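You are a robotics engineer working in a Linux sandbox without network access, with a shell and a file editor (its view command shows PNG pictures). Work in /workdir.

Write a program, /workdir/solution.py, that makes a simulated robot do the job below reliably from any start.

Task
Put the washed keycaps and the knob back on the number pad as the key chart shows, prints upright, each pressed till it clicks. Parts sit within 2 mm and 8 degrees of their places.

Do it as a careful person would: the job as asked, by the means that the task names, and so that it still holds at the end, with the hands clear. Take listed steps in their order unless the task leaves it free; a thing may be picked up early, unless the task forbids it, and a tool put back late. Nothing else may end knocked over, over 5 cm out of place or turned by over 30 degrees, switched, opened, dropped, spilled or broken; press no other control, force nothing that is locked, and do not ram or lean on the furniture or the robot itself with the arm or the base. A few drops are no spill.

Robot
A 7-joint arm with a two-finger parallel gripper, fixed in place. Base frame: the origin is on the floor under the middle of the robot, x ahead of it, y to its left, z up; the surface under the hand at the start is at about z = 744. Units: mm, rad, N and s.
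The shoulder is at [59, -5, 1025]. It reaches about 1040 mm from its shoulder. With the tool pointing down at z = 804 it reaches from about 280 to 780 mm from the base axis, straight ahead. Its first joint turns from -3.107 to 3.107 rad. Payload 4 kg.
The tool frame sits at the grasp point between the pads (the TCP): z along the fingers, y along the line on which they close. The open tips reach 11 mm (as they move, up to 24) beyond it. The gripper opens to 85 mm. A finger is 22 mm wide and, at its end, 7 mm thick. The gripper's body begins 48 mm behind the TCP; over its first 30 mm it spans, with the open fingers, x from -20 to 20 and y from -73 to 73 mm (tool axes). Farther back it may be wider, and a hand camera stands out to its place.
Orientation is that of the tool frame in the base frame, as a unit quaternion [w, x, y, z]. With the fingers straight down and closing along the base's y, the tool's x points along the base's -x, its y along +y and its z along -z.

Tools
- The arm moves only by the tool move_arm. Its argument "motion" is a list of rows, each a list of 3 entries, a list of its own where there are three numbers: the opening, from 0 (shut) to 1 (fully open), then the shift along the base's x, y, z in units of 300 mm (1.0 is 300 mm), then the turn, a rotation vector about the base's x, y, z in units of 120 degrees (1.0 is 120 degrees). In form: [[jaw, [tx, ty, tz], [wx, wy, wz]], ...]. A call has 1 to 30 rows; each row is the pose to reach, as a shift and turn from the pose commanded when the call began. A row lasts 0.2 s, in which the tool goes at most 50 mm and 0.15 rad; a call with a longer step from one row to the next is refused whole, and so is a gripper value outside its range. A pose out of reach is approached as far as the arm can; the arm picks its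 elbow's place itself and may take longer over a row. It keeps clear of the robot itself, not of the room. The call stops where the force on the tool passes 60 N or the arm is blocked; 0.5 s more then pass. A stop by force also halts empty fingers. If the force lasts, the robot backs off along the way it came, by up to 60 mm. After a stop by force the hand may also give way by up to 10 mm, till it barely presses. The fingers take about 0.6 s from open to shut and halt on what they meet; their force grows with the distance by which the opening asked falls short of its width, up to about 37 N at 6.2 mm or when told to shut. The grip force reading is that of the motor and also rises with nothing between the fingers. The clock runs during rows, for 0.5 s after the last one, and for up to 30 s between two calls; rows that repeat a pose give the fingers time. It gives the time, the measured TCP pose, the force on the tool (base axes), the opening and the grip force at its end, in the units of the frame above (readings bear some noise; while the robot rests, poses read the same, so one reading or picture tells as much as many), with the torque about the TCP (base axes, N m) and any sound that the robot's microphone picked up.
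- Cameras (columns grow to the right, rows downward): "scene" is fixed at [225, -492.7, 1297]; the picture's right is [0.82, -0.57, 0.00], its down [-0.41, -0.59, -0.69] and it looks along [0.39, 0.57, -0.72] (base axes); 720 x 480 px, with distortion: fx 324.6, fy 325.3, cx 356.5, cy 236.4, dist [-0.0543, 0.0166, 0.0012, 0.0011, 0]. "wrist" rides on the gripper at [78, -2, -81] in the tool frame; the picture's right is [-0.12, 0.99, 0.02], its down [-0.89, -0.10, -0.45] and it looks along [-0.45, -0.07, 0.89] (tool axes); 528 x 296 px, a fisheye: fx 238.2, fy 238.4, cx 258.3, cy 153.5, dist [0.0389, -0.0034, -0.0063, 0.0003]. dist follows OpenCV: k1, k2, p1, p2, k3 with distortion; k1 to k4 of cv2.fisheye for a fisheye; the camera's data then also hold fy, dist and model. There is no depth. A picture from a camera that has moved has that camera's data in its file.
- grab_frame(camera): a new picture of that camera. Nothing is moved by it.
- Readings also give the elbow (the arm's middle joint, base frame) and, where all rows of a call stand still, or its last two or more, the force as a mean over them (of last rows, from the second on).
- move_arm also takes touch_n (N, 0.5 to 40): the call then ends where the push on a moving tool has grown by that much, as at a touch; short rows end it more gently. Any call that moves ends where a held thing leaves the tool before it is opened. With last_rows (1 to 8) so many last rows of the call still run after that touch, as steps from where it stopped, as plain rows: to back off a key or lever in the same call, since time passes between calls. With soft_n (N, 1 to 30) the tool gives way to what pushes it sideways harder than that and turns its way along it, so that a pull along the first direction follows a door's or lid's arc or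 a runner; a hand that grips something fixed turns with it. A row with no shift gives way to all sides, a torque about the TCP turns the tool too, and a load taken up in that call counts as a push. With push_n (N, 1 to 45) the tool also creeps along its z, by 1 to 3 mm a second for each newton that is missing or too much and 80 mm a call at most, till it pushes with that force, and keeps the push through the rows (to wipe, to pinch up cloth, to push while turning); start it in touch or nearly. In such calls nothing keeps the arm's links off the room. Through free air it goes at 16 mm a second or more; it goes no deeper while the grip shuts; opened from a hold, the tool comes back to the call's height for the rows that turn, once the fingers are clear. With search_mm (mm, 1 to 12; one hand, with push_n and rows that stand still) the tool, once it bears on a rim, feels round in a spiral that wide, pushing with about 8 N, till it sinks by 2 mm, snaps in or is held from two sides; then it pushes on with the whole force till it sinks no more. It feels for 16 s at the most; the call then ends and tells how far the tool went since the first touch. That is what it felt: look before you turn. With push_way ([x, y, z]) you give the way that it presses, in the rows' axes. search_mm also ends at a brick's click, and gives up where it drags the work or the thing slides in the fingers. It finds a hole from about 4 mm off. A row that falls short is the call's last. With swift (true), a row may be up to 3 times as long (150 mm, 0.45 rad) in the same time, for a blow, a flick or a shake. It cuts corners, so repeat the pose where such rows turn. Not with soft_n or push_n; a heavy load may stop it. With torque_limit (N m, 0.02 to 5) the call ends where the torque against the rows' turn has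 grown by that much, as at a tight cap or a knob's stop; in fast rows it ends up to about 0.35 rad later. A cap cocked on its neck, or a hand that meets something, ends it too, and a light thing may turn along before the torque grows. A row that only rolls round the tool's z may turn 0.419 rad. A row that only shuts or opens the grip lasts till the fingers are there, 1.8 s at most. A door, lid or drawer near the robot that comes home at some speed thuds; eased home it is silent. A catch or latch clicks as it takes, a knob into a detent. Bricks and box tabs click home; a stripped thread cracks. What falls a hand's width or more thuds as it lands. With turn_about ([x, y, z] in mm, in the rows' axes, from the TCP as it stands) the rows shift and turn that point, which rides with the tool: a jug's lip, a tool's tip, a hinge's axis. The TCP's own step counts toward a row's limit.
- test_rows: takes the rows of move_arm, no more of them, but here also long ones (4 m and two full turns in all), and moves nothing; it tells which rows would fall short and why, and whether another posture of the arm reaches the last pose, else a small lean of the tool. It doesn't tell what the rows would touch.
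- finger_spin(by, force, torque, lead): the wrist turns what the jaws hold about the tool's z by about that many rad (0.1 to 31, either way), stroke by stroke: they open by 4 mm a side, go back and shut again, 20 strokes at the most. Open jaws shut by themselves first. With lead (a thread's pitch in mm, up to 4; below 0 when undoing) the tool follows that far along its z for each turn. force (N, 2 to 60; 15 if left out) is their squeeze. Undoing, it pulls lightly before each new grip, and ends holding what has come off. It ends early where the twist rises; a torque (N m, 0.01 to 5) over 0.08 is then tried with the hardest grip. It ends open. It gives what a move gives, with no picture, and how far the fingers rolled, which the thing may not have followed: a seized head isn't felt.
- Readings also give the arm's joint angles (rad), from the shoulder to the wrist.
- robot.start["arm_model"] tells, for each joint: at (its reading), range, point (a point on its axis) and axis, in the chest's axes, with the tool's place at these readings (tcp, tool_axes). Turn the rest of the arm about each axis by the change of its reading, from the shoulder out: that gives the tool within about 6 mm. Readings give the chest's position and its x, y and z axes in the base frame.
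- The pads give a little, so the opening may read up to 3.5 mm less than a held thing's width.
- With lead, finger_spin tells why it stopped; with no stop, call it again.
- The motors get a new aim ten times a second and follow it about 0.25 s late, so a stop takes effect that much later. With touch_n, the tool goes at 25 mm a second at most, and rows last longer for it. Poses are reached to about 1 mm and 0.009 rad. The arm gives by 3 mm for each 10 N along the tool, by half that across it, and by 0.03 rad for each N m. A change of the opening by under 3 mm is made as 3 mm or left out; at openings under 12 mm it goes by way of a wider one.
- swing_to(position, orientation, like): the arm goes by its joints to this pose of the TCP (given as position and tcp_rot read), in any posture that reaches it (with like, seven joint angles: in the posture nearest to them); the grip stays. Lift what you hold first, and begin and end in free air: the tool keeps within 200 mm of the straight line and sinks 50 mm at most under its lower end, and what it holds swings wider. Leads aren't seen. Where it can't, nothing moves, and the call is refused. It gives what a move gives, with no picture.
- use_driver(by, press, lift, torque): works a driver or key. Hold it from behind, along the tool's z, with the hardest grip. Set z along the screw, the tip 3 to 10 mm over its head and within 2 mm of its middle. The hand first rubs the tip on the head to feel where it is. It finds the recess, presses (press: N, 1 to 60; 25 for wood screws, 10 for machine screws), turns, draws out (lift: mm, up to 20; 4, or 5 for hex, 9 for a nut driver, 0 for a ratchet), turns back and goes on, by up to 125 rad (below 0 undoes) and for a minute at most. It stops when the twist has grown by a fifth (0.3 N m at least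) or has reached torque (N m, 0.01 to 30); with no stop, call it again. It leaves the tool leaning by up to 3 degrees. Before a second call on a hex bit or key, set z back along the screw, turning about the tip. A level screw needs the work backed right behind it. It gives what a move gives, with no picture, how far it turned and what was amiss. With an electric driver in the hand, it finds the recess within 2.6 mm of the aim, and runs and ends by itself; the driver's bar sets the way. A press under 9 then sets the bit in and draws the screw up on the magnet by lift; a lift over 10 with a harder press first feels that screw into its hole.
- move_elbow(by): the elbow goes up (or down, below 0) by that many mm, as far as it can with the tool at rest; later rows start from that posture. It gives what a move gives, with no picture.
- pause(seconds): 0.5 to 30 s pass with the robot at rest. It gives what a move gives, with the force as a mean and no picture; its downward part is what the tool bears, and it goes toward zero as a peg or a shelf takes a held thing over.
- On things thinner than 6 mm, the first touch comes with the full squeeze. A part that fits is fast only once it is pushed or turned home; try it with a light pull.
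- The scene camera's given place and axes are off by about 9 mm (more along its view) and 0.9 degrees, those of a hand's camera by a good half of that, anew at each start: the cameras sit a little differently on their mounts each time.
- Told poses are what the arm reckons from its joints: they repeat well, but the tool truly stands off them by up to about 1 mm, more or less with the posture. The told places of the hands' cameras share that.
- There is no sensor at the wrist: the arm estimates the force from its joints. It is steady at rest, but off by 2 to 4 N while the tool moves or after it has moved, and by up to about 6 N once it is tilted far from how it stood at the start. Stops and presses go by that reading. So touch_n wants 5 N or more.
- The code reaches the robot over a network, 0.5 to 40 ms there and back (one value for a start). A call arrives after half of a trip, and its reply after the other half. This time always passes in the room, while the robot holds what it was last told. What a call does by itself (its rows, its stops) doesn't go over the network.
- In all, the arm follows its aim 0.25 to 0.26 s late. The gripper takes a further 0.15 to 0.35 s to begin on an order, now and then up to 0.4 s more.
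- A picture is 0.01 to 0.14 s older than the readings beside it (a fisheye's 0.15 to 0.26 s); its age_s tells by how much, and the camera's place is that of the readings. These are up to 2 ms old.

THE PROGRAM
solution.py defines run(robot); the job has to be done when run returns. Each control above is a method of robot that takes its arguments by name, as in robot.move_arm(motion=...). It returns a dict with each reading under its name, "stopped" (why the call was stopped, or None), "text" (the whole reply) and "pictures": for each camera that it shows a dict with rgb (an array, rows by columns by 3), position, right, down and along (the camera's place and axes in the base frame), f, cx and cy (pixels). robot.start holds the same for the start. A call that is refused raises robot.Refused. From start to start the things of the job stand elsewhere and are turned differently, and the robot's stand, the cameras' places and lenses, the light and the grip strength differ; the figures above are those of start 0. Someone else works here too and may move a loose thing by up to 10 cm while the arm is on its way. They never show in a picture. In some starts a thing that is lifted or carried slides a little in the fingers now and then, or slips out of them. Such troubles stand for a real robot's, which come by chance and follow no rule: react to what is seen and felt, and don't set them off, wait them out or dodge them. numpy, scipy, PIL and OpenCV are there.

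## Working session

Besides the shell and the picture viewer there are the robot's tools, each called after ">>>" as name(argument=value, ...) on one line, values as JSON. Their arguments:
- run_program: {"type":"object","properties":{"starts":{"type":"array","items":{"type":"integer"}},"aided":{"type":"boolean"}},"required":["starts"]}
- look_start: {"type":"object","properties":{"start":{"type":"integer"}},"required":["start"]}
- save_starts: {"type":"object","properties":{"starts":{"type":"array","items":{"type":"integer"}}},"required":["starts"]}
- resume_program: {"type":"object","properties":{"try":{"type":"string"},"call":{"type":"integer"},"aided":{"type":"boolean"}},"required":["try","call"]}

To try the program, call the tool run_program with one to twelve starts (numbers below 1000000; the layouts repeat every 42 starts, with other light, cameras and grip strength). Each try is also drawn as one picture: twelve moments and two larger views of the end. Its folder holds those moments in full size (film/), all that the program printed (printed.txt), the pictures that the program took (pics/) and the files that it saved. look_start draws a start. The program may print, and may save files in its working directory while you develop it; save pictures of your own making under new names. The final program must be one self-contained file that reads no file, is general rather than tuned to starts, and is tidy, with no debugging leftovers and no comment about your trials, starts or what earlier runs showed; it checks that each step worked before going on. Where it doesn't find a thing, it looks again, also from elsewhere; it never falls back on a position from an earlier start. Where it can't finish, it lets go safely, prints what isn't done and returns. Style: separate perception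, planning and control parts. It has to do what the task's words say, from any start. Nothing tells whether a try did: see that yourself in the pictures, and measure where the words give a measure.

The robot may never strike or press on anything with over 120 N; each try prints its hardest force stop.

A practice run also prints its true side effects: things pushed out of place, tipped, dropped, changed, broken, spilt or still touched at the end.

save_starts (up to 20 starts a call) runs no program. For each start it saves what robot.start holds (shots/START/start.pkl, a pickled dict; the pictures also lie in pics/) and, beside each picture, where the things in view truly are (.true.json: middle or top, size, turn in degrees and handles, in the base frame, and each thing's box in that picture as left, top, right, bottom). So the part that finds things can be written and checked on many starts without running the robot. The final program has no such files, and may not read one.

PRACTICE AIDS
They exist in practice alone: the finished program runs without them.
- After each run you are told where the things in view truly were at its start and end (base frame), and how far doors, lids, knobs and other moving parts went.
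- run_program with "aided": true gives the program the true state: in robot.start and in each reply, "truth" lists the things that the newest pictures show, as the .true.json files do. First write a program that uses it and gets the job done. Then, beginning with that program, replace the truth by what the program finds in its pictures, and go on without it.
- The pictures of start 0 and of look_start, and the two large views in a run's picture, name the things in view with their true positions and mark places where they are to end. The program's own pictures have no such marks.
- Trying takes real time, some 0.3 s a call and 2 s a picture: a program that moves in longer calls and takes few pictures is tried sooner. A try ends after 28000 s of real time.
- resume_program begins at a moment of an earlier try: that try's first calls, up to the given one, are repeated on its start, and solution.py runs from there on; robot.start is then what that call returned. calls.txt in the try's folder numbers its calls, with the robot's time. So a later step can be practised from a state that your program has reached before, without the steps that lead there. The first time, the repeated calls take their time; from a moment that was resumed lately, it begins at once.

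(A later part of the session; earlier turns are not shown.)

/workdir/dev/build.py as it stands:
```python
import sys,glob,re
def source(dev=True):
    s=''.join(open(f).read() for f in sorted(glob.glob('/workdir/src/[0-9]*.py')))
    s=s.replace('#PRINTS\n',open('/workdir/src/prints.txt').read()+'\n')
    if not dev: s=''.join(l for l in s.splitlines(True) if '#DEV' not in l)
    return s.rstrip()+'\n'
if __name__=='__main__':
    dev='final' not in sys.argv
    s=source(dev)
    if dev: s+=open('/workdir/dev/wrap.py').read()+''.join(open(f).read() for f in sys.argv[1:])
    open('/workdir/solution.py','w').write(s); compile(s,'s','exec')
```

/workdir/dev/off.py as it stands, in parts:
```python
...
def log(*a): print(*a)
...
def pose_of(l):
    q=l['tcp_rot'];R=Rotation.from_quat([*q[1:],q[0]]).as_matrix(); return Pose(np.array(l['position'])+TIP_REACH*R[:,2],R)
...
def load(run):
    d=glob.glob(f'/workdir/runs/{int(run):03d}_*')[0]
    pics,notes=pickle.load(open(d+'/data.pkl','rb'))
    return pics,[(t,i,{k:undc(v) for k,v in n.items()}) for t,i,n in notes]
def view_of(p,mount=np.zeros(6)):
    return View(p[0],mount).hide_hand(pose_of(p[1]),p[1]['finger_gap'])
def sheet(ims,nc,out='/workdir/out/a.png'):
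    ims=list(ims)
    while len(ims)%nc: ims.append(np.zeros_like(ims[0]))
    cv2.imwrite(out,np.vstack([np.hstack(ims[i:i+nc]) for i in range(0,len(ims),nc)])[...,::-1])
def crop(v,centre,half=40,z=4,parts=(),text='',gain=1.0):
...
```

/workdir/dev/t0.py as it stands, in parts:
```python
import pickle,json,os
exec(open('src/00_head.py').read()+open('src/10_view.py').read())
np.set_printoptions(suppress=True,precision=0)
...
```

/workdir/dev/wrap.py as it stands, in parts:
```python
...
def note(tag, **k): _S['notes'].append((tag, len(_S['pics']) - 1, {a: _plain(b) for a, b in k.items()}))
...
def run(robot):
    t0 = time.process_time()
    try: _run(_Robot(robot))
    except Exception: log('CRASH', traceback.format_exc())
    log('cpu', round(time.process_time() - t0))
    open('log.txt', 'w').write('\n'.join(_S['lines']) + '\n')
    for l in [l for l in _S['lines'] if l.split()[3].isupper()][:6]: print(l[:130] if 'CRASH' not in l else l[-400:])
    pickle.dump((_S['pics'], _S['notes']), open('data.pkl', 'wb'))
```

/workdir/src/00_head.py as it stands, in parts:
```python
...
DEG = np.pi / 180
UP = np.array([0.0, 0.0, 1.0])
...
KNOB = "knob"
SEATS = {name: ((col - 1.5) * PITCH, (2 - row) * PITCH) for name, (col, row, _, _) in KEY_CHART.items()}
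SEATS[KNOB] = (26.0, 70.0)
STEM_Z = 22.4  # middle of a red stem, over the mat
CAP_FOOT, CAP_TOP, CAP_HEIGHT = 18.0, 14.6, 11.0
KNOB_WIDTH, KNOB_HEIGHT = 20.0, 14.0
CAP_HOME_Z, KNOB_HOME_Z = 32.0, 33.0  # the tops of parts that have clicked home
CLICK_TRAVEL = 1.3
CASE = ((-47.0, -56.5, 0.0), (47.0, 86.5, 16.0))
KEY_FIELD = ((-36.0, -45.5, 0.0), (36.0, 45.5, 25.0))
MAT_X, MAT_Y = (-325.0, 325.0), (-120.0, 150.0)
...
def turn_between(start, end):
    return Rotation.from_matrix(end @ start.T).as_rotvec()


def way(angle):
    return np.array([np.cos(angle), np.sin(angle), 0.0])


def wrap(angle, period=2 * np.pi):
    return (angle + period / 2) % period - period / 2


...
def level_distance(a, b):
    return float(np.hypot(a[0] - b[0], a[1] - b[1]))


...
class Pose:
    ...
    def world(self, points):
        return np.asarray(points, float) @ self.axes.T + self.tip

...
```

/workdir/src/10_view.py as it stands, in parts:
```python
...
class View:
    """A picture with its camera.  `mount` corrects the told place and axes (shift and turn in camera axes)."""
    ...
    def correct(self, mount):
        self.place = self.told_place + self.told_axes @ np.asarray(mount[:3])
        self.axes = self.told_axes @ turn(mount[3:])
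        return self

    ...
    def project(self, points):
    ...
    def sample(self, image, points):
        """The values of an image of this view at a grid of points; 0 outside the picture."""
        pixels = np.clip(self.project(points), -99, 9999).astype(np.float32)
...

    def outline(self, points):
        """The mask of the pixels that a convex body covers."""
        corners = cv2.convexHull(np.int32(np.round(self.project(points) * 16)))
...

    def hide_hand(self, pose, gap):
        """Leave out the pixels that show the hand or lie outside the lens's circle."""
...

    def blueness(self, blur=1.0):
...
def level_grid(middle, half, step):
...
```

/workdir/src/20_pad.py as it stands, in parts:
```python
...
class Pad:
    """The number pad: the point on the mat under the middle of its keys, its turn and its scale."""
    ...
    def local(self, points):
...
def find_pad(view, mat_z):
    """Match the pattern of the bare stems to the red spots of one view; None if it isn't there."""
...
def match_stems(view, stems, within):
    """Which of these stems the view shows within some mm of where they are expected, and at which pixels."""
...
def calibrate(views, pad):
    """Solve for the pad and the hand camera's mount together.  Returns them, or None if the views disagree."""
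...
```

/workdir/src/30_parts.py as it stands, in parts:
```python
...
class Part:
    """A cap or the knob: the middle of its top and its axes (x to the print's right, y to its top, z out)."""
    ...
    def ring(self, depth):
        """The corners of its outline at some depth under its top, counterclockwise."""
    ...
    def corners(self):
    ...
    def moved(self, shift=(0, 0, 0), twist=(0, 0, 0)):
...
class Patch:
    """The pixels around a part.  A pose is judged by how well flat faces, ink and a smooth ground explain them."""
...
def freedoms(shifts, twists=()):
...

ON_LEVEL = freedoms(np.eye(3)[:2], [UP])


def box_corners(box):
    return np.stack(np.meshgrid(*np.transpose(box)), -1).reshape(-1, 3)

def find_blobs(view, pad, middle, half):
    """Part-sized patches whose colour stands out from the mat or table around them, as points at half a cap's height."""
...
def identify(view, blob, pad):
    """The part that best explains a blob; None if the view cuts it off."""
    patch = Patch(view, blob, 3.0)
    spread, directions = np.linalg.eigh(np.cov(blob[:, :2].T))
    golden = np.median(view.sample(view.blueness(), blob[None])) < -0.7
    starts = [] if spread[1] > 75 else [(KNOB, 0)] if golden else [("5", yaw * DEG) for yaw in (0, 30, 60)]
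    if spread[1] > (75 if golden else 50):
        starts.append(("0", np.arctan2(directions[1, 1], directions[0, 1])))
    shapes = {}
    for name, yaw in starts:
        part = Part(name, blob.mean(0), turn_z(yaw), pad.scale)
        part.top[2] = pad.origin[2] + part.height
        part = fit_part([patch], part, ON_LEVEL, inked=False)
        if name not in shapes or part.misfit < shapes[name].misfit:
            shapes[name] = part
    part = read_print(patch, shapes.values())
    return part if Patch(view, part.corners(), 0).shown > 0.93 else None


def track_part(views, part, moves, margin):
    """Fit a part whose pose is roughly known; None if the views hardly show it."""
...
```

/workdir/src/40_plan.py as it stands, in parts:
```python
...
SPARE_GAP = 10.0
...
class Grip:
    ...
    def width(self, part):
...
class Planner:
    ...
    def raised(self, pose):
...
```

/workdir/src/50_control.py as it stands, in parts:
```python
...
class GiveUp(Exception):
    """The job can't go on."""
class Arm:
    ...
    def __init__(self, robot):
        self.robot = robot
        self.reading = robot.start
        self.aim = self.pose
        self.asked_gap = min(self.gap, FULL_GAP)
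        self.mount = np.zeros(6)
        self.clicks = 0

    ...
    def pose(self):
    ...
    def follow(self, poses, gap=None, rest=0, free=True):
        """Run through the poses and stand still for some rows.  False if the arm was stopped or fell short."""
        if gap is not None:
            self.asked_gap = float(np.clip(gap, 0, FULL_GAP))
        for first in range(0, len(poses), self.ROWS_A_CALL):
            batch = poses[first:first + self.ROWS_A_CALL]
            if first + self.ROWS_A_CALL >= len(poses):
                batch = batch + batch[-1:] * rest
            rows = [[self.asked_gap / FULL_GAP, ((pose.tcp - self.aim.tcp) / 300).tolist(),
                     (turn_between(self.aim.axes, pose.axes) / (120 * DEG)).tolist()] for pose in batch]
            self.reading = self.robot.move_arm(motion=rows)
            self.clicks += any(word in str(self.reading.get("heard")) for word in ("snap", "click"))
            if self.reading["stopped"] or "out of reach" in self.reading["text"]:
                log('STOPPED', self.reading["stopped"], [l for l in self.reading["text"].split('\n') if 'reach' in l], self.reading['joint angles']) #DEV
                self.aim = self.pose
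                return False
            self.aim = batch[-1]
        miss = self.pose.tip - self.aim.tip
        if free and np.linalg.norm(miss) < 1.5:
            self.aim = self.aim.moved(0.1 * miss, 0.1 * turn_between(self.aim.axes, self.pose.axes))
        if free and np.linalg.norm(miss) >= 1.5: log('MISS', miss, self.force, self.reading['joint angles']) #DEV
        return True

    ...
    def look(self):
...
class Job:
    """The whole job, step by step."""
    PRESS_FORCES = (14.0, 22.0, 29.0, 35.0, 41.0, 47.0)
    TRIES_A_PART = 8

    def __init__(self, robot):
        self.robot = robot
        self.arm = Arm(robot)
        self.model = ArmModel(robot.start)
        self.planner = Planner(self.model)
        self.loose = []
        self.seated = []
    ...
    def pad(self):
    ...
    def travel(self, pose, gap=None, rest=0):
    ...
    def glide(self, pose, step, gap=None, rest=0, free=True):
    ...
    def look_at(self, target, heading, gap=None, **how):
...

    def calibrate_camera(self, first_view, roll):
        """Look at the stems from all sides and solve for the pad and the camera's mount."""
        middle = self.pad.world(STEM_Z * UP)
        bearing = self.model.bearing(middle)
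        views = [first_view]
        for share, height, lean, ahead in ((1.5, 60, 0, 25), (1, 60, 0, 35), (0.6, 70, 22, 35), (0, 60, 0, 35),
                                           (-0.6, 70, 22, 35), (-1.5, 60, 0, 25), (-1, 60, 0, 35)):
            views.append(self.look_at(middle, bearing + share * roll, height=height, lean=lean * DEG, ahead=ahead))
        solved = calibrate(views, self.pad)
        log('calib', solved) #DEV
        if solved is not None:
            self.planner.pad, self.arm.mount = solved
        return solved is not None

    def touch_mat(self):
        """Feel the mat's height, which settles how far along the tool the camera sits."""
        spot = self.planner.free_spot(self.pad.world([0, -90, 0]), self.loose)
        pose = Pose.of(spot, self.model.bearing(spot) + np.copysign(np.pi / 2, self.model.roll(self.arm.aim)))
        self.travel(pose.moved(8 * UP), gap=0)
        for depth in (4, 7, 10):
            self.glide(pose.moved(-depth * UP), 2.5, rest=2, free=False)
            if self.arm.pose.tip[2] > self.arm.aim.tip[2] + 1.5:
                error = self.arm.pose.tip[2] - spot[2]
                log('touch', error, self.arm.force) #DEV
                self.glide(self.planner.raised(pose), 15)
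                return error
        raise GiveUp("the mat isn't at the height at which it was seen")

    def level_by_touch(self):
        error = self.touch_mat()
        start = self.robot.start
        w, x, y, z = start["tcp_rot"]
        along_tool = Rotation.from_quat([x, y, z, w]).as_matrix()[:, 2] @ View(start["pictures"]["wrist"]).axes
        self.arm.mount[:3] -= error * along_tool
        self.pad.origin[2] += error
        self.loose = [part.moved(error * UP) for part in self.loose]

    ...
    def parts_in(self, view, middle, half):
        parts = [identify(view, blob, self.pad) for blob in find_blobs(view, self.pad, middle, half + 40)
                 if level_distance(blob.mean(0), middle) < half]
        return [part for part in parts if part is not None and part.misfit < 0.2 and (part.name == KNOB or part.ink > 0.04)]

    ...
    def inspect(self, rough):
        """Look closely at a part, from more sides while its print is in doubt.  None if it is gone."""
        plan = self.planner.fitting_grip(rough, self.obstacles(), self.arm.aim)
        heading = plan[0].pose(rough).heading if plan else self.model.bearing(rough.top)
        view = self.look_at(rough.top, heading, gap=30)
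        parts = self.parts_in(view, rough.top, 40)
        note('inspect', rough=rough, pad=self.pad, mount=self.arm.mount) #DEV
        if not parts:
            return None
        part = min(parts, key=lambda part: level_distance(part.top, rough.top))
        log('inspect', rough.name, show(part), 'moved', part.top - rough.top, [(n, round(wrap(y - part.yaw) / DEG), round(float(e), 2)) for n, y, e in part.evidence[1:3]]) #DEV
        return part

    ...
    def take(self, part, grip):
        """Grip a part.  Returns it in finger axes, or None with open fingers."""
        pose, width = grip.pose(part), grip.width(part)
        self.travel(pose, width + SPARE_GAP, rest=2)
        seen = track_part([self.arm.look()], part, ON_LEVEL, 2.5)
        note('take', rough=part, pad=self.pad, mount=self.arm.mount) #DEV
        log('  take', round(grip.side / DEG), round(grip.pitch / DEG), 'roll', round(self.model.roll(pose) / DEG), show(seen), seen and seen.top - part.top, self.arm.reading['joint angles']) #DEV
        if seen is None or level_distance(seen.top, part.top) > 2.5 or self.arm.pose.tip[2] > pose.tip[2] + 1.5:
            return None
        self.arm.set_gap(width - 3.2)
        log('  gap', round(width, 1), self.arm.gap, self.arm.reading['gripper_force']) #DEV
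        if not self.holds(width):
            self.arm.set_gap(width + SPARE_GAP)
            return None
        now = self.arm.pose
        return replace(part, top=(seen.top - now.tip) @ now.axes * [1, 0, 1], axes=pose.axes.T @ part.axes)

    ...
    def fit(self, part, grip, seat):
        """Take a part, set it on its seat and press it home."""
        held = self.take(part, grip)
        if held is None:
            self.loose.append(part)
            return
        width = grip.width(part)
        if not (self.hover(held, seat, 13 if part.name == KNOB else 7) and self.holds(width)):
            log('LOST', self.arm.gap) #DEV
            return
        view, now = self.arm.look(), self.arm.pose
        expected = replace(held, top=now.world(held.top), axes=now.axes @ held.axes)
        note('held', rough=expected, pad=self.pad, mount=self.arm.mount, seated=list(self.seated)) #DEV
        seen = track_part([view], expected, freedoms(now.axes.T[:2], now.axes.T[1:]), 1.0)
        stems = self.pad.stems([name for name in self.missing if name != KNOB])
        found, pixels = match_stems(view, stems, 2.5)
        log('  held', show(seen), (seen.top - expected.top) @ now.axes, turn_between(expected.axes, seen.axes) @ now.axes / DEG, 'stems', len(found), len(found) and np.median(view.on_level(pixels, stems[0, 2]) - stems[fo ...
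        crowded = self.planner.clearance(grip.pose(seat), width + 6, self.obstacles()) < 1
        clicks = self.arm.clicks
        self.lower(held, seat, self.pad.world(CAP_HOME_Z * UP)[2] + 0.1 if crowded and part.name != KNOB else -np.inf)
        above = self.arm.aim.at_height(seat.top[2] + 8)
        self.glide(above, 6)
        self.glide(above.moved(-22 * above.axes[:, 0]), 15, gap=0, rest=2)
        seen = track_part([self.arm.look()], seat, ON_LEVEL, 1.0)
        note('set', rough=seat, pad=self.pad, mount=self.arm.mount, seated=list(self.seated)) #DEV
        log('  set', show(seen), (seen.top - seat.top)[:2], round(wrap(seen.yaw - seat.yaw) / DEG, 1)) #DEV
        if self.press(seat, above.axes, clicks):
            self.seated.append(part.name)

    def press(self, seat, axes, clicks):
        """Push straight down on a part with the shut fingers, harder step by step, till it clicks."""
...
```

View /workdir/out/a.png

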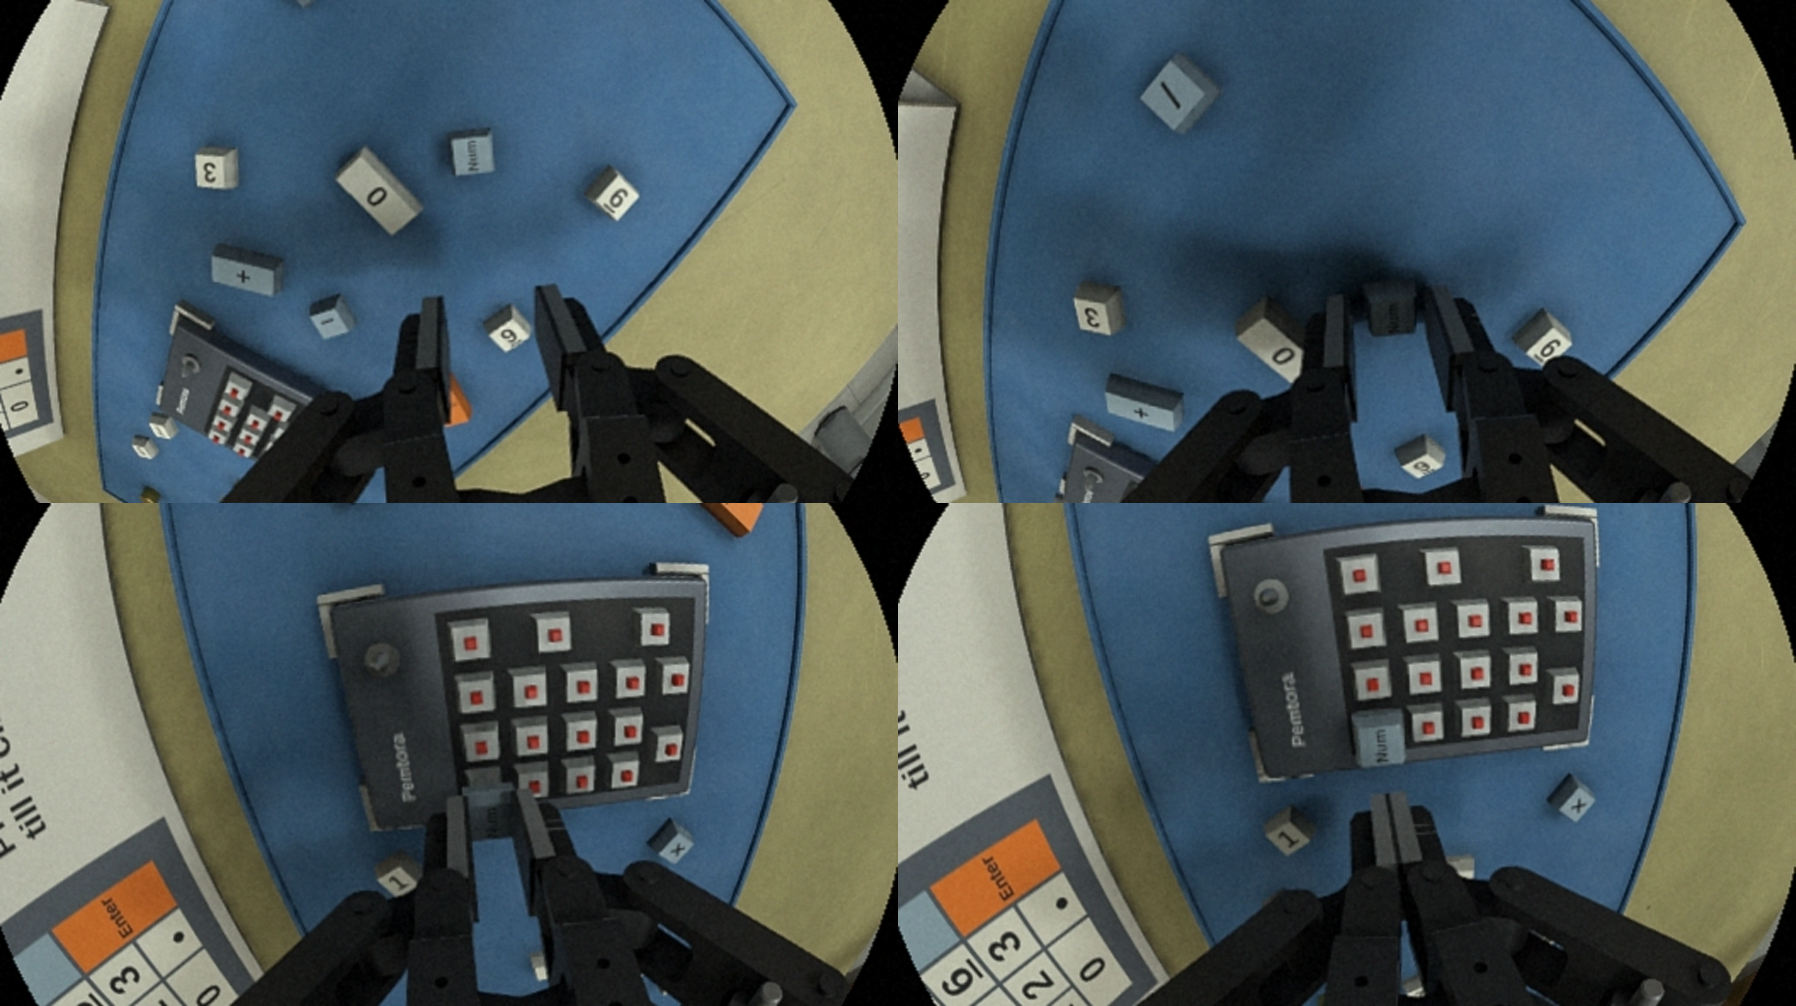

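```bash
cd /workdir && cat > dev/t5.py <<'EOF'
exec(open('/workdir/dev/off.py').read())
pics,notes=load(9)
m5=np.r_[-4.19,5.36,-7.6,np.array([0.44,0.03,0.34])*DEG]; pad5=Pad(np.array([699.71,-86.3,750.]),-1.50889,0.9464)
def sight(V):
    S=[]
    for v in V:
        v.correct(m5); f,px=match_stems(v,pad5.stems(),3.0)
        if len(f)>=6: S.append((v,f,px))
    return S
def cal(S,sig=0.3,pix=0.15,verbose=False):
    n=len(S)
    def misses(x):
        stems=Pad(x[:3],x[3],x[4]).stems(); off=x[11:].reshape(-1,3)
        seen=[(v.correct(x[5:11]).project(stems[f]+o)-px).ravel()/pix for (v,f,px),o in zip(S,off)]
        return np.concatenate(seen+[x[5:8]/8,x[8:11]/(0.8*DEG),x[11:]/sig])
    r=least_squares(misses,np.r_[pad5.origin,pad5.yaw,pad5.scale,np.zeros(6+3*n)],loss='soft_l1',f_scale=2,x_scale='jac')
    x=r.x; sd=np.sqrt(np.diag(np.linalg.inv(r.jac.T@r.jac)))
    print(n,x[:3],round(x[3]/DEG,2),round(x[4],4),x[5:8],x[8:11]/DEG,'rms',round(r.fun.std(),2),'sd',sd[2].round(2),sd[4].round(4),sd[5:8],sd[8:11]/DEG)
    if verbose: print(x[11:].reshape(-1,3).T)
S=sight([view_of(p) for p in pics[:8]])
cal(S,0.01); cal(S,0.3,verbose=True); cal(S,1)
S2=sight([view_of(p) for p in pics[8:22]])
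for v,f,px in S2: print(len(f),px.mean(0))
cal(S+S2,0.01); cal(S+S2,0.3,verbose=True)
L=pickle.load(open('runs/005_start0/log.pkl','rb'))
S5=sight([View(r['pictures']['wrist']).hide_hand(pose_of(l),l['finger_gap']) for t,r,l in L if t=='pad'])
cal(S5,0.01); cal(S5,0.3,verbose=True); cal(S+S2+S5,0.3,verbose=True)
EOF
OMP_NUM_THREADS=1 python3 dev/t5.py
```

```text
8 [699.94 -86.44 748.28] -86.71 0.9287 [-4.09  2.97 -2.72] [0.15 0.06 0.63] rms 1.56 sd 0.08 0.0022 [0.11 0.14 0.4 ] [0.04 0.04 0.12]
8 [700.   -86.46 747.81] -86.07 0.9555 [-4.93  3.75 -7.22] [0.08 0.3  0.04] rms 0.63 sd 0.72 0.0065 [0.37 0.45 1.33] [0.08 0.16 0.35]
[[ 0.17  0.24 -0.25  0.13 -0.18  0.05  0.07 -0.25]
 [-0.14 -0.08  0.04  0.42  0.07 -0.02  0.04 -0.29]
 [ 0.44  0.28  0.16 -0.28 -0.14 -0.25 -0.05 -0.09]]
8 [700.06 -86.46 747.28] -85.91 0.9533 [-5.02  3.4  -6.29] [ 0.06  0.38 -0.1 ] rms 0.6 sd 2.23 0.0157 [0.58 1.1  3.34] [0.08 0.18 0.39]
6 [260.15  18.5 ]
17 [283.03 207.05]
17 [286.53 258.73]
16 [338.92 122.9 ]
16 [335.78  85.56]
13 [699.9  -86.48 748.3 ] -86.11 0.9487 [-4.22  4.22 -6.44] [0.26 0.09 0.02] rms 2.67 sd 0.07 0.0004 [0.08 0.07 0.09] [0.02 0.03 0.02]
13 [699.91 -86.44 748.13] -86.06 0.9503 [-4.26  4.01 -6.55] [ 0.18  0.1  -0.02] rms 0.81 sd 0.65 0.0017 [0.21 0.34 0.68] [0.05 0.06 0.08]
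[[ 0.04  0.36 -0.15  0.08 -0.14  0.08  0.19 -0.13  0.06 -0.26  0.12 -0.2  -0.02]
 [ 0.04 -0.11 -0.04  0.44  0.06  0.02  0.03 -0.24 -0.08 -0.33  0.32 -0.25  0.18]
 [ 0.52  0.19  0.12 -0.3  -0.21 -0.09 -0.12 -0.15  0.    0.1   0.56 -0.35 -0.07]]
13 [699.73 -86.31 749.96] -86.54 0.9466 [-4.09  5.33 -7.61] [ 0.45 -0.01  0.41] rms 1.83 sd 0.09 0.0007 [0.06 0.07 0.08] [0.02 0.03 0.04]
13 [699.77 -86.28 749.01] -86.62 0.9548 [-4.15  4.28 -8.24] [ 0.1  -0.05  0.51] rms 0.68 sd 0.7 0.0033 [0.26 0.33 0.65] [0.05 0.13 0.24]
[[ 0.34  0.18 -0.22  0.04 -0.17  0.05  0.07 -0.29  0.   -0.03 -0.03  0.01  0.05]
 [-0.43  0.14  0.02 -0.15 -0.07  0.12  0.07 -0.23 -0.14 -0.05  0.1   0.15  0.48]
 [ 0.18  0.02 -0.02  0.01  0.26 -0.23 -0.01 -0.06  0.23 -0.2  -0.28  0.06  0.03]]
26 [699.82 -86.38 748.75] -86.13 0.9515 [-4.33  4.22 -7.34] [0.14 0.12 0.05] rms 0.76 sd 0.46 0.0015 [0.14 0.24 0.47] [0.04 0.05 0.08]
[[ 0.21  0.49 -0.   -0.03 -0.06 -0.13  0.26 -0.1  -0.01 -0.18  0.27 -0.18 -0.03  0.19  0.16 -0.32 -0.12 -0.1  -0.14 -0.03 -0.27  0.01  0.15 -0.19  0.12  0.11]
 [-0.1  -0.14 -0.1   0.35 -0.05 -0.03  0.03 -0.29 -0.21 -0.25  0.45 -0.29  0.11 -0.41  0.37  0.03 -0.09 -0.01  0.2   0.23 -0.07 -0.1  -0.16  0.16  0.13  0.33]
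 [ 0.54  0.24  0.15 -0.32 -0.18 -0.18 -0.08 -0.11 -0.03  0.18  0.74 -0.24  0.01  0.3  -0.09 -0.08  0.1   0.15 -0.28 -0.08 -0.13  0.14 -0.23 -0.39  0.11  0.06]]
```

```bash
cd /workdir && cat > dev/t6.py <<'EOF'
exec(open('/workdir/dev/off.py').read())
pics,notes=load(9)
m=np.r_[-4.33,4.22,-7.34,np.array([0.14,0.12,0.05])*DEG]; pad=Pad(np.array([699.82,-86.38,748.75]),-86.13*DEG,0.9515)
idx=[0,8,9,10,11,12,13,14,15]
V=[view_of(pics[i],m) for i in idx]
S=[]
for i,v in zip(idx,V):
    for b in find_blobs(v,pad,v.place,230):
        p=identify(v,b,pad)
        if p is not None: S.append((i,v,p))
        if p is None or p.misfit>0.06 or p.ink<0.4: print(i,b.mean(0),len(b),p and (p.name,round(p.misfit,2),round(p.ink,2)),np.median(v.sample(v.blueness(),b[None])))
for n in SEATS:
    s=[x for x in S if x[2].name==n and x[2].misfit<0.1]
    if len(s)<2: continue
    p=track_part([x[1] for x in s],s[0][2],freedoms(np.eye(3),[UP]),2.5)
    print(n,[x[0] for x in s],p.top,round((p.top[2]-pad.origin[2])/pad.scale,2),round(p.misfit,3),np.std([x[2].top[:2] for x in s],0))
EOF
OMP_NUM_THREADS=1 python3 dev/t6.py
```

```text
0 [ 586.73 -232.93  754.25] 323 None -0.31935087
0 [ 728.09 -237.02  754.25] 433 ('+', 0.06, 0.01) 0.07101997
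0 [ 850.1  -204.13  754.25] 451 ('+', 0.09, 0.02) 0.6192133
0 [ 871.28 -181.04  754.25] 865 ('0', 0.21, 0.02) -0.4453507
0 [ 637.41 -170.03  754.25] 1087 ('Enter', 0.01, 0.38) -0.8471452
0 [906.31 -21.3  754.25] 786 ('0', 0.23, 0.12) 0.104649544
0 [918.45 -14.11 754.25] 338 None -1.1732949
0 [693.72  22.32 754.25] 151 None -0.038093213
0 [575.51  56.39 754.25] 267 ('Enter', 0.08, 0.0) 0.60779554
8 [899.4   69.14 754.25] 578 ('+', 0.1, 0.0) 0.103943914
8 [832.96  63.1  754.25] 207 ('+', 0.08, 0.03) 0.5330803
8 [573.36 112.72 754.25] 502 ('0', 0.2, 0.0) 0.6271751
8 [905.3  114.19 754.25] 589 ('0', 0.25, 0.0) 0.10455781
8 [767.65 148.28 754.25] 481 ('9', 0.11, 0.01) -0.6383494
8 [880.62 157.76 754.25] 261 ('6', 0.12, 0.01) -0.10620102
8 [570.81 207.48 754.25] 482 ('6', 0.15, 0.01) 0.64831936
8 [816.23 223.14 754.25] 543 ('+', 0.17, 0.06) 0.6116834
8 [599.87 221.8  754.25] 238 ('+', 0.03, 0.0) -0.32250088
8 [768.07 233.27 754.25] 525 ('+', 0.09, 0.0) -0.36262554
9 [838.18 -14.13 754.25] 214 ('+', 0.08, 0.02) 0.49023992
9 [920.32  -5.11 754.25] 386 ('knob', 0.1, 0.0) -1.2877896
9 [573.57 128.91 754.25] 856 ('+', 0.28, 0.01) 0.64356875
9 [767.17 148.83 754.25] 557 ('x', 0.13, 0.01) -0.60426843
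9 [878.63 156.78 754.25] 178 ('7', 0.12, 0.01) -0.11221428
9 [822.7  195.56 754.25] 399 ('Enter', 0.11, 0.0) 0.5768812
9 [604.28 215.43 754.25] 285 ('+', 0.07, 0.05) 0.39547417
9 [747.28 224.95 754.25] 236 ('+', 0.06, 0.1) 0.39434478
10 [843.13 -93.48 754.25] 204 ('+', 0.08, 0.02) 0.54199123
10 [923.26  -3.36 754.25] 835 ('Enter', 0.11, 0.0) -1.3997607
10 [574.88  71.35 754.25] 287 ('+', 0.07, 0.03) 0.6056628
10 [827.91 117.36 754.25] 383 ('+', 0.11, 0.01) 0.5658142
10 [896.74 109.06 754.25] 279 ('-', 0.4, 0.06) 0.105929166
10 [762.84 152.04 754.25] 367 None -0.4608334
11 [ 855.54 -280.03  754.25] 191 ('+', 0.08, 0.02) 0.5253197
11 [ 892.92 -238.91  754.25] 280 ('6', 0.12, 0.01) -0.09033947
11 [ 586.87 -117.17  754.25] 298 ('Enter', 0.1, 0.0) 0.5315541
11 [840.21 -65.9  754.25] 380 ('+', 0.11, 0.02) 0.52908653
12 [ 861.43 -356.53  754.25] 217 ('+', 0.08, 0.03) 0.5540181
12 [ 894.65 -241.63  754.25] 310 ('4', 0.08, 0.02) -0.08659817
12 [ 592.99 -194.64  754.25] 275 ('+', 0.09, 0.01) 0.61268854
12 [ 638.29 -169.46  754.25] 990 ('Enter', 0.02, 0.35) -1.0831184
12 [ 846.45 -142.27  754.25] 346 ('+', 0.12, 0.01) 0.5031437
13 [ 747.27 -402.27  754.25] 618 ('+', 0.06, 0.0) -0.3671404
13 [ 613.25 -396.31  754.25] 529 ('Enter', 0.14, 0.0) 0.60865724
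13 [ 597.52 -336.93  754.25] 192 ('6', 0.08, 0.01) -0.23300672
13 [ 592.8  -285.84  754.25] 487 None -0.31475815
13 [ 894.32 -244.16  754.25] 274 ('5', 0.09, 0.01) -0.126849
13 [ 959.7  -248.37  754.25] 134 ('-', 0.15, 0.0) -0.11178897
13 [ 868.69 -212.66  754.25] 945 ('Enter', 0.21, 0.0) -0.46477586
13 [ 587.15 -196.13  754.25] 389 ('+', 0.04, 0.0) -0.29764536
13 [ 638.5  -171.1   754.25] 1136 ('Enter', 0.02, 0.17) -0.9711956
13 [ 768.8  -174.79  754.25] 534 None 0.24276714
13 [ 857.42 -162.24  754.25] 540 ('+', 0.05, 0.0) -0.43742448
Num [12, 13] [ 710.05 -280.61  758.28] 10.02 0.03 [0.   0.26]
/ [12, 13] [ 804.48 -299.92  757.67] 9.38 0.039 [0.15 0.32]
x [0, 10, 11] [639.53 -12.3  759.01] 10.78 0.029 [0.04 0.14]
- [0, 11, 12] [ 714.91 -179.35  759.59] 11.39 0.024 [0.25 0.26]
7 [8, 9] [598.25 119.46 759.06] 10.84 0.029 [0.18 0.07]
8 [8, 9, 10] [631.24  86.48 758.92] 10.69 0.038 [0.11 0.13]
9 [0, 11, 12, 13] [ 643.09 -225.5   759.57] 11.37 0.053 [0.31 0.42]Traceback (most recent call last):
  File "/workdir/dev/t6.py", line 16, in <module>
    print(n,[x[0] for x in s],p.top,round((p.top[2]-pad.origin[2])/pad.scale,2),round(p.misfit,3),np.std([x[2].top[:2] for x in s],0))
                              ^^^^^
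AttributeError: 'NoneType' object has no attribute 'top'
```

```bash
cd /workdir && cat > dev/t7.py <<'EOF'
exec(open('/workdir/dev/off.py').read())
L=pickle.load(open('runs/005_start0/log.pkl','rb'))
l=L[3][2]; print(l.keys()); print(l.get('text'))
pics,notes=load(9)
m=np.r_[-4.33,4.22,-7.34,np.array([0.14,0.12,0.05])*DEG]; pad=Pad(np.array([699.82,-86.38,748.75]),-86.13*DEG,0.9515)
V=[view_of(pics[i],m) for i in (8,9)]
k=Part(KNOB,np.array([766.2,147.8,748.75+13.3]),np.eye(3),pad.scale)
for h in (11,12,13,14,15,16):
  for w in (19,20,21):
    KNOB_HEIGHT=h;KNOB_WIDTH=w; k.top[2]=748.75+h*pad.scale
    ps=[track_part([v],k,ON_LEVEL[:2],3) for v in V]; print(h,w,[(p.top[:2],round(p.misfit,4)) for p in ps])
KNOB_HEIGHT=14;KNOB_WIDTH=20;k.top[2]=748.75+14*pad.scale
ims=[crop(v,k.top,30,6) for v in V]
for i in (2,7,10,11,20,21):
    v=view_of(pics[i],m); ims.append(crop(v,pad.world([26,70,22]),30,6,gain=1.5))
sheet(ims,4)
EOF
OMP_NUM_THREADS=1 python3 dev/t7.py; cat runs/009_start0/printed.txt | head -20; sed -n 1,8p runs/009_start0/calls.txt | cut -c1-200
```

```text
dict_keys(['stopped', 'text', 't', 'position', 'tcp_rot', 'wrist_force', 'mean force', 'wrist_torque', 'finger_gap', 'gripper_force', 'joint angles', 'elbow', "joints allow a turn about the tool's z of", 'chest position', 'chest axes', 'truth'])
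t: 8.6
position: [708.1, -130.0, 870.5]
tcp_rot: [-0.001, 0.706, 0.708, 0.001]
wrist_force: [-0.8, -0.7, -1.9]
mean force: [-0.74, -0.39, -1.16]
wrist_torque: [-0.03, -0.06, 0.22]
finger_gap: 85.3
gripper_force: 0.1
joint angles: [-0.281, 1.019, -0.243, 0.787, 0.209, 1.353, 1.679]
elbow: [402.0, -104.1, 1247.1]
joints allow a turn about the tool's z of: [5.061, -1.571]
chest position: [0.1, 0.0, 1024.9]
chest axes: [[1.0, 0.0, 0.0], [0.0, 1.0, 0.0], [0.0, 0.0, 1.0]]
11 19 [(array([766.61, 147.72]), 0.0435), (array([766.88, 148.11]), 0.0819)]
11 20 [(array([766.95, 147.88]), 0.0338), (array([767.04, 148.56]), 0.0735)]
11 21 [(array([767.15, 147.98]), 0.036), (array([767.14, 148.94]), 0.0755)]
12 19 [(array([766.31, 147.55]), 0.0419), (array([766.57, 147.58]), 0.0804)]
12 20 [(array([766.62, 147.7 ]), 0.0326), (array([766.71, 148.03]), 0.073)]
12 21 [(array([766.81, 147.81]), 0.0367), (array([766.8, 148.4]), 0.0753)]
13 19 [(array([766.01, 147.4 ]), 0.0406), (array([766.24, 147.06]), 0.0787)]
13 20 [(array([766.28, 147.53]), 0.0323), (array([766.38, 147.49]), 0.0717)]
13 21 [(array([766.49, 147.64]), 0.0374), (array([766.46, 147.86]), 0.0755)]
14 19 [(array([765.71, 147.26]), 0.0396), (array([765.91, 146.54]), 0.0776)]
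14 20 [(array([765.95, 147.36]), 0.0327), (array([766.04, 146.95]), 0.0724)]
14 21 [(array([766.16, 147.46]), 0.0398), (array([766.12, 147.32]), 0.0767)]
15 19 [(array([765.39, 147.08]), 0.0398), (array([765.57, 146.  ]), 0.0775)]
15 20 [(array([765.62, 147.18]), 0.0338), (array([765.71, 146.39]), 0.0727)]
15 21 [(array([765.82, 147.29]), 0.0422), (array([765.78, 146.77]), 0.0782)]
16 19 [(array([765.05, 146.9 ]), 0.0403), (array([767.24, 148.58]), 0.1255)]
16 20 [(array([765.25, 147.  ]), 0.0348), (array([765.36, 145.82]), 0.0747)]
16 21 [(array([765.46, 147.1 ]), 0.0448), (array([765.44, 146.19]), 0.0813)]
Not done: ['/', 'x', '-', '4', '5', '6', '0', '+', 'Enter', '7', '8', '9', '1', '2', '3', 'knob']
[38 57s p16] GONE Num
[40 59s p17] GONE Num
[86 121s p27] STOPPED stopped in row 4: the arm was blocked; the commanded pose is now the measured one [] [-0.059, 1.121, 0.161, 
[87 125s p27] STOPPED stopped in row 12: the arm was blocked; the commanded pose is now the measured one [] [-0.066, 1.114, 0.145,
[89 126s p27] MISS [ 0.7 -0.3 -2.4] [-1.6  0.2 -1.1] [-0.066, 1.112, 0.143, 0.763, -0.133, 1.267, 1.803]
[92 131s p28] MISS [ 0.4 -0.2 -1.9] [ 0.3  0.6 -0.5] [0.124, 0.92, 0.276, 1.34, -0.274, 0.913, 1.169]
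1 3.4 s swing_to
2 5.7 s move_arm
3 5.7 s grab_frame
4 7.9 s move_arm
5 7.9 s grab_frame
6 10.0 s move_arm
7 10.0 s grab_frame
8 12.6 s move_arm
```

View /workdir/out/a.png

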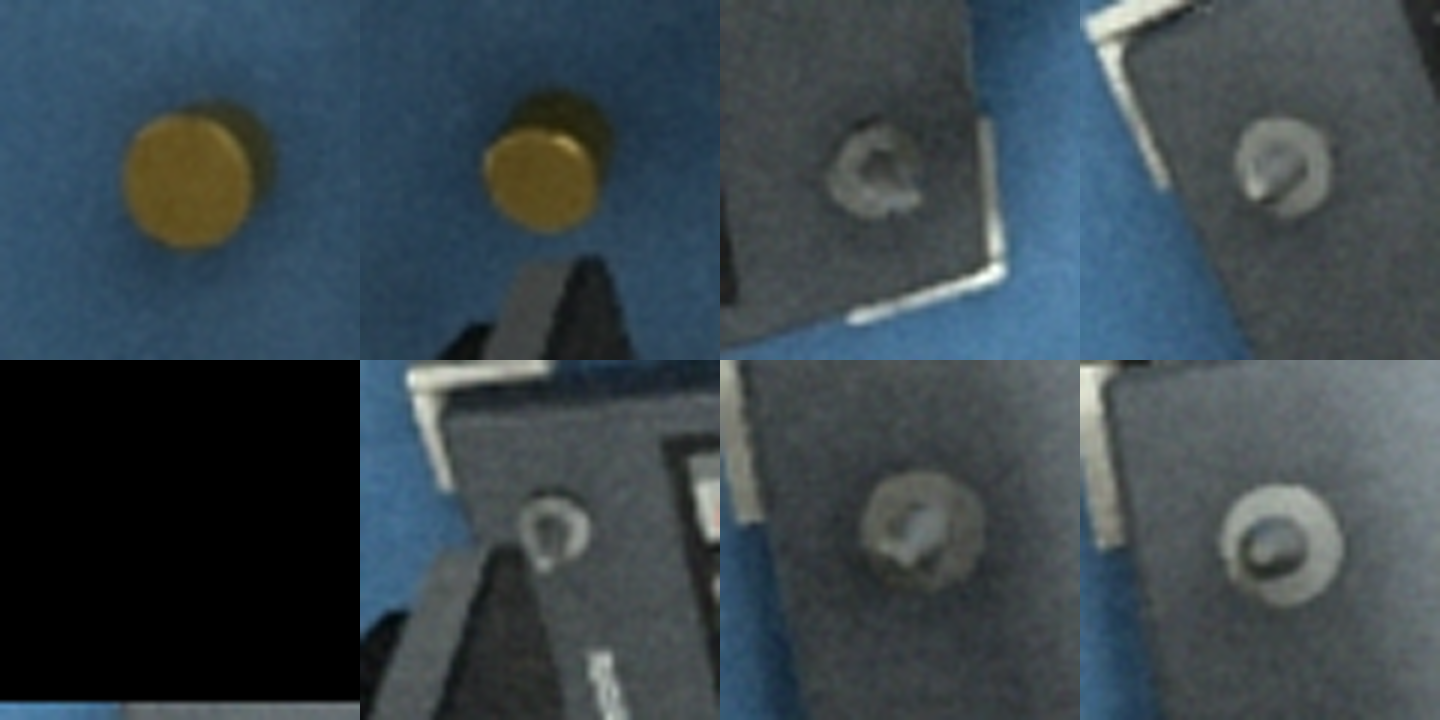

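```bash
cd /workdir && cat > dev/t8.py <<'EOF'
exec(open('/workdir/dev/off.py').read())
pics,notes=load(9)
m=np.r_[-4.33,4.22,-7.34,np.array([0.14,0.12,0.05])*DEG]; pad=Pad(np.array([699.82,-86.38,748.75]),-86.13*DEG,0.9515)
L=pickle.load(open('runs/005_start0/log.pkl','rb'))
V=[view_of(pics[i],m) for i in (1,2,3,4,5,6,7,20,21)]+[View(r['pictures']['wrist'],m).hide_hand(pose_of(l),l['finger_gap']) for t,r,l in L if t=='pad']
ims=[]
for z in (16,18,20,22,25,27,29,31):
    g=pad.world(level_grid(np.array([26,70,z]),15,0.1))
    W=[(v.sample(v.clear,g)>.99)[...,None] for v in V]
    im=sum(v.sample(v.rgb,g)*w for v,w in zip(V,W))/sum(W)
    im=np.uint8(np.clip(im*2,0,255))[::-1].copy(); cv2.circle(im,(150,150),65,(255,0,0),1); cv2.circle(im,(150,150),1,(255,0,0),1);cv2.putText(im,str(z),(3,13),0,.5,(255,255,0)); ims.append(im)
for z in (2,8,16):
    g=pad.world(level_grid(np.array([0,15,z]),90,0.6))
    W=[(v.sample(v.clear,g)>.99)[...,None] for v in V]
    im=sum(v.sample(v.rgb,g)*w for v,w in zip(V,W))/sum(W)
    im=np.uint8(np.clip(im*1.6,0,255))[::-1].copy(); cv2.rectangle(im,(150-78,150-119),(150+78,150+119),(255,0,0));cv2.putText(im,str(z),(3,13),0,.5,(255,255,0)); ims.append(im)
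sheet(ims,4)
EOF
OMP_NUM_THREADS=1 python3 dev/t8.py
```

```text
(no output)
```

View /workdir/out/a.png

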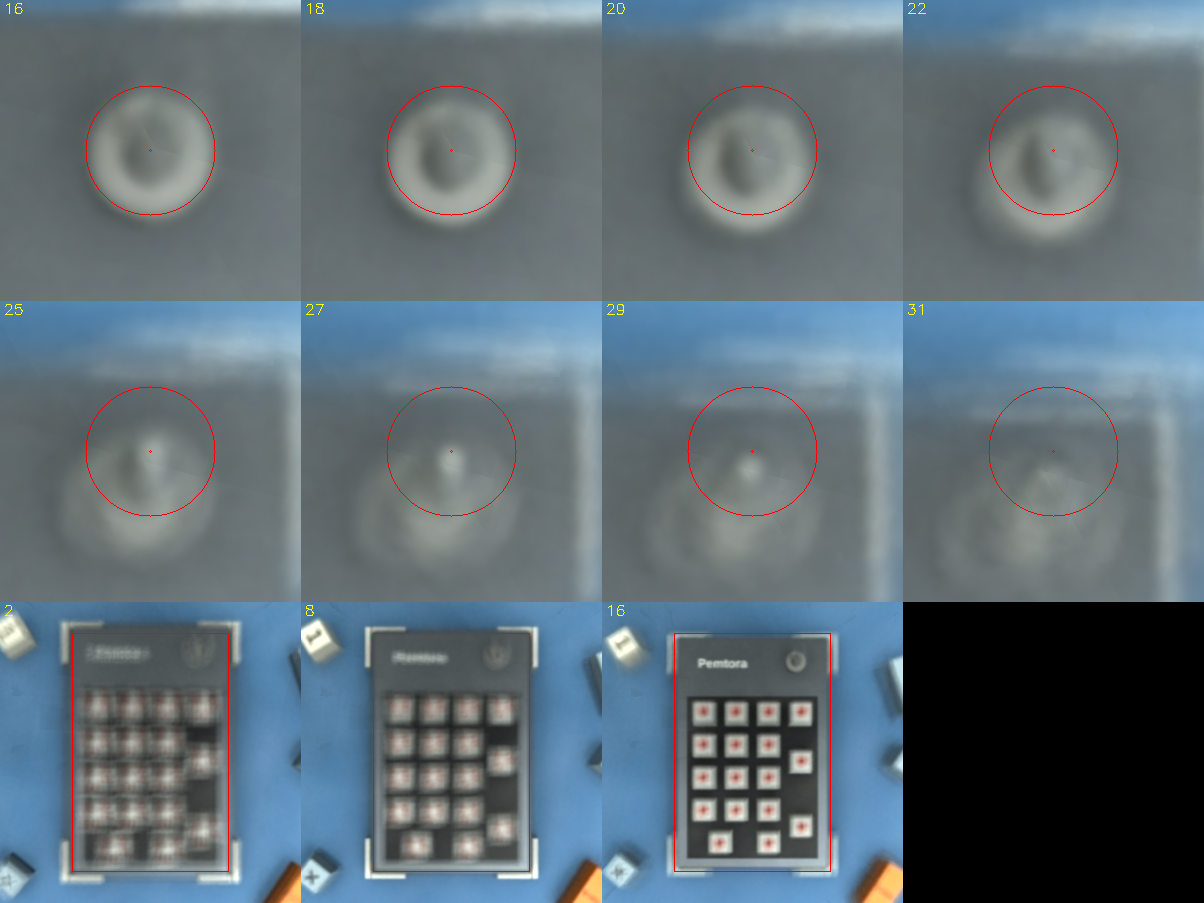

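```bash
cd /workdir && python3 - <<'EOF'
import re
def sub(f,a,b):
    s=open(f).read(); assert s.count(a)==1,(f,a,s.count(a)); open(f,'w').write(s.replace(a,b))
sub('src/00_head.py','(26.0, 70.0)','(26.0, 69.0)')
sub('src/00_head.py','20.0, 14.0','20.0, 13.0')
sub('src/00_head.py','32.0, 33.0','32.0, 32.0')
sub('src/00_head.py','CASE = ((-47.0, -56.5, 0.0), (47.0, 86.5, 16.0))','CASE = ((-46.0, -56.0, 0.0), (46.0, 86.0, 16.0))')
s=open('src/20_pad.py').read()
s=s[:s.index('def calibrate')]+'''def calibrate(views, pad, felt_z=None):
    """Solve for the pad and the hand camera's mount together; None if the views disagree.

    Each view may stand a little off its told place.  `felt_z` is the mat's height as the fingers found it.
    """
    sightings = []
    for view in views:
        rough = find_pad(view, pad.origin[2])
        if rough is not None:
            sightings.append((view, *match_stems(view, rough.stems(), 3.0)))
    if len(sightings) < len(views) - 2:
        return None

    def misses(x):
        stems, mount, strays = Pad(x[:3], x[3], x[4]).stems(), x[5:11], x[11:].reshape(-1, 3)
        seen = [(view.correct(mount).project(stems[found] + stray) - pixels).ravel() / 0.15
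                for (view, found, pixels), stray in zip(sightings, strays)]
        felt = [] if felt_z is None else [(x[2] - felt_z) / 0.05]
        return np.concatenate(seen + [mount[:3] / 8, mount[3:] / (0.8 * DEG), strays.ravel() / 0.3, felt])

    first = np.r_[pad.origin, pad.yaw, pad.scale, np.zeros(6 + 3 * len(sightings))]
    result = least_squares(misses, first, loss="soft_l1", f_scale=2, x_scale="jac")
    log('calib', len(sightings), result.x[:3], round(result.x[3] / DEG, 2), round(result.x[4], 4), result.x[5:8], result.x[8:11] / DEG, 'res', np.percentile(abs(result.fun), 90).round(2), abs(result.x[11:]).max().round(2)) #DEV
    if np.percentile(abs(result.fun), 90) > 5 or abs(result.x[11:]).max() > 2.5:
        return None
    return Pad(result.x[:3], result.x[3], result.x[4]), result.x[5:11]


'''
open('src/20_pad.py','w').write(s)
f='src/30_parts.py'
sub(f,'''    golden = np.median(view.sample(view.blueness(), blob[None])) < -0.7
    starts = [] if spread[1] > 75 else [(KNOB, 0)] if golden else [("5", yaw * DEG) for yaw in (0, 30, 60)]
    if spread[1] > (75 if golden else 50):
''','''    starts = [("5", yaw * DEG) for yaw in (0, 30, 60) if spread[1] < 75]
    if spread[1] < 100 and np.percentile(view.sample(view.blueness(), blob[None]), 20) < GOLDEN:
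        starts.append((KNOB, 0))
    if spread[1] > 50:
''')
sub(f,'''    return part if Patch(view, part.corners(), 0).shown > 0.93 else None
''','''    golden = np.median(view.blueness()[view.outline(part.ring(0))]) < GOLDEN
    genuine = part.misfit < 0.13 and (golden if part.name in (KNOB, "Enter") else part.ink > 0.15)
    return part if genuine and Patch(view, part.corners(), 0).shown > 0.93 else None
''')
sub(f,'''ON_LEVEL = freedoms(np.eye(3)[:2], [UP])
''','''ON_LEVEL = freedoms(np.eye(3)[:2], [UP])
UPRIGHT = freedoms(np.eye(3), [UP])
ANY_WAY = freedoms(np.eye(3), np.eye(3))
GOLDEN = -0.7  # the knob and the Enter cap are less blue than this
''')
f='src/50_control.py'
sub(f,'''                self.aim = self.pose
                return False
''','''                self.aim, self.trust = self.pose, 0.0
                return False
''')
sub(f,'''        if free and np.linalg.norm(miss) < 1.5:
            self.aim = self.aim.moved(0.1 * miss, 0.1 * turn_between(self.aim.axes, self.pose.axes))
''','''        if free and (np.linalg.norm(miss) < 1.5 or not self.trust):
            self.aim = self.aim.moved((1 - self.trust) * miss, (1 - self.trust) * turn_between(self.aim.axes, self.pose.axes))
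            self.trust = min(1 / (2 - self.trust), 0.9)
''')
sub(f,'''        self.aim = self.pose
        self.asked_gap''','''        self.aim = self.pose
        self.trust = 0.0  # the weight of the reckoned aim against the pose read after a free move
        self.asked_gap''')
sub(f,'''        self.aim = self.pose
        return not self''','''        self.aim, self.trust = self.pose, 0.0
        return not self''')
s=open(f).read()
a=s.index('        views = [first_view]'); b=s.index('    def touch_mat')
s=s[:a]+'''        self.pad_views = [first_view]
        for share, height, lean, ahead, aside in self.PAD_VIEWS:
            target = middle + aside * way(bearing + roll)
            self.pad_views.append(self.look_at(target, bearing + share * roll, height=height, lean=lean * DEG, ahead=ahead))
        solved = calibrate(self.pad_views, self.pad)
        if solved is not None:
            self.planner.pad, self.arm.mount = solved
        return solved is not None

'''+s[b:]
a=s.index('        start = self.robot.start\n        w, x'); b=s.index('        self.loose = [part.moved(error')
s=s[:a]+'''        solved = calibrate(self.pad_views, self.pad, self.pad.origin[2] + error)
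        if solved is None:
            raise GiveUp("the mat isn't at the height at which it was seen")
        self.planner.pad, self.arm.mount = solved
'''+s[b:]
open(f,'w').write(s)
sub(f,'''    PRESS_FORCES = (14.0, 22.0, 29.0, 35.0, 41.0, 47.0)
''','''    PAD_VIEWS = (  # quarter turns of the wrist, height, lean in degrees, and how far ahead and aside the pad lies
        (1.5, 55, 0, 20, 0), (1, 50, 0, 40, 0), (0.6, 70, 22, 35, 0), (0, 70, 0, 45, 105), (0, 50, 0, 40, 55),
        (0, 50, 0, 40, -55), (0, 70, 0, 45, -105), (-0.6, 70, 22, 35, 0), (-1.5, 55, 0, 20, 0), (-1, 50, 0, 40, 0))
    PRESS_FORCES = (14.0, 22.0, 29.0, 36.0, 43.0)
''')
sub(f,"if part is not None and part.misfit < 0.2 and (part.name == KNOB or part.ink > 0.04)]","if part is not None]")
sub(f,"if level_distance(blob.mean(0), middle) < half]","if level_distance(blob.mean(0), middle) < half and self.pad.local(blob.mean(0))[1] < MAT_Y[1] + 15]")
sub(f,"view = self.look_at(rough.top, heading, gap=30)","view = self.last_view = self.look_at(rough.top, heading, gap=30, ahead=55)")
sub(f,'''        self.travel(pose, width + SPARE_GAP, rest=2)
        seen = track_part([self.arm.look()], part, ON_LEVEL, 2.5)
''','''        self.travel(pose.moved(22 * UP), width + SPARE_GAP, rest=2)
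        seen = track_part([self.last_view, self.arm.look()], part, UPRIGHT, 2.5)
''')
sub(f,'''        if seen is None or level_distance(seen.top, part.top) > 2.5 or self.arm.pose.tip[2] > pose.tip[2] + 1.5:
            return None
''','''        if seen is None or level_distance(seen.top, part.top) > 2.5:
            return None
        self.glide(pose, 8, rest=1)
        if self.arm.pose.tip[2] > pose.tip[2] + 1.5:
            return None
''')
sub(f,"top=(seen.top - now.tip) @ now.axes","top=(part.top - now.tip) @ now.axes")
sub(f,'''        width = grip.width(part)
        if not (self.hover''','''        width = grip.width(part)
        self.glide(self.planner.raised(self.arm.aim), 15, rest=2) #DEV
        self.arm.look(); now = self.arm.pose #DEV
        note('lifted', rough=replace(held, top=now.world(held.top), axes=now.axes @ held.axes), pad=self.pad, mount=self.arm.mount) #DEV
        if not (self.hover''')
sub(f,'''        if self.press(seat, above.axes, clicks):
''','''        if seen.misfit > 0.12 and seen.ink < 0.1 and part.name != KNOB: log('MISSET'); return #DEV
        if self.press(seat, above.axes, clicks):
''')
sub('dev/wrap.py',"[:6]: print(l[:130]","[:4]: print(l[:100]")
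EOF
python3 dev/build.py
```

```text
(no output)
```

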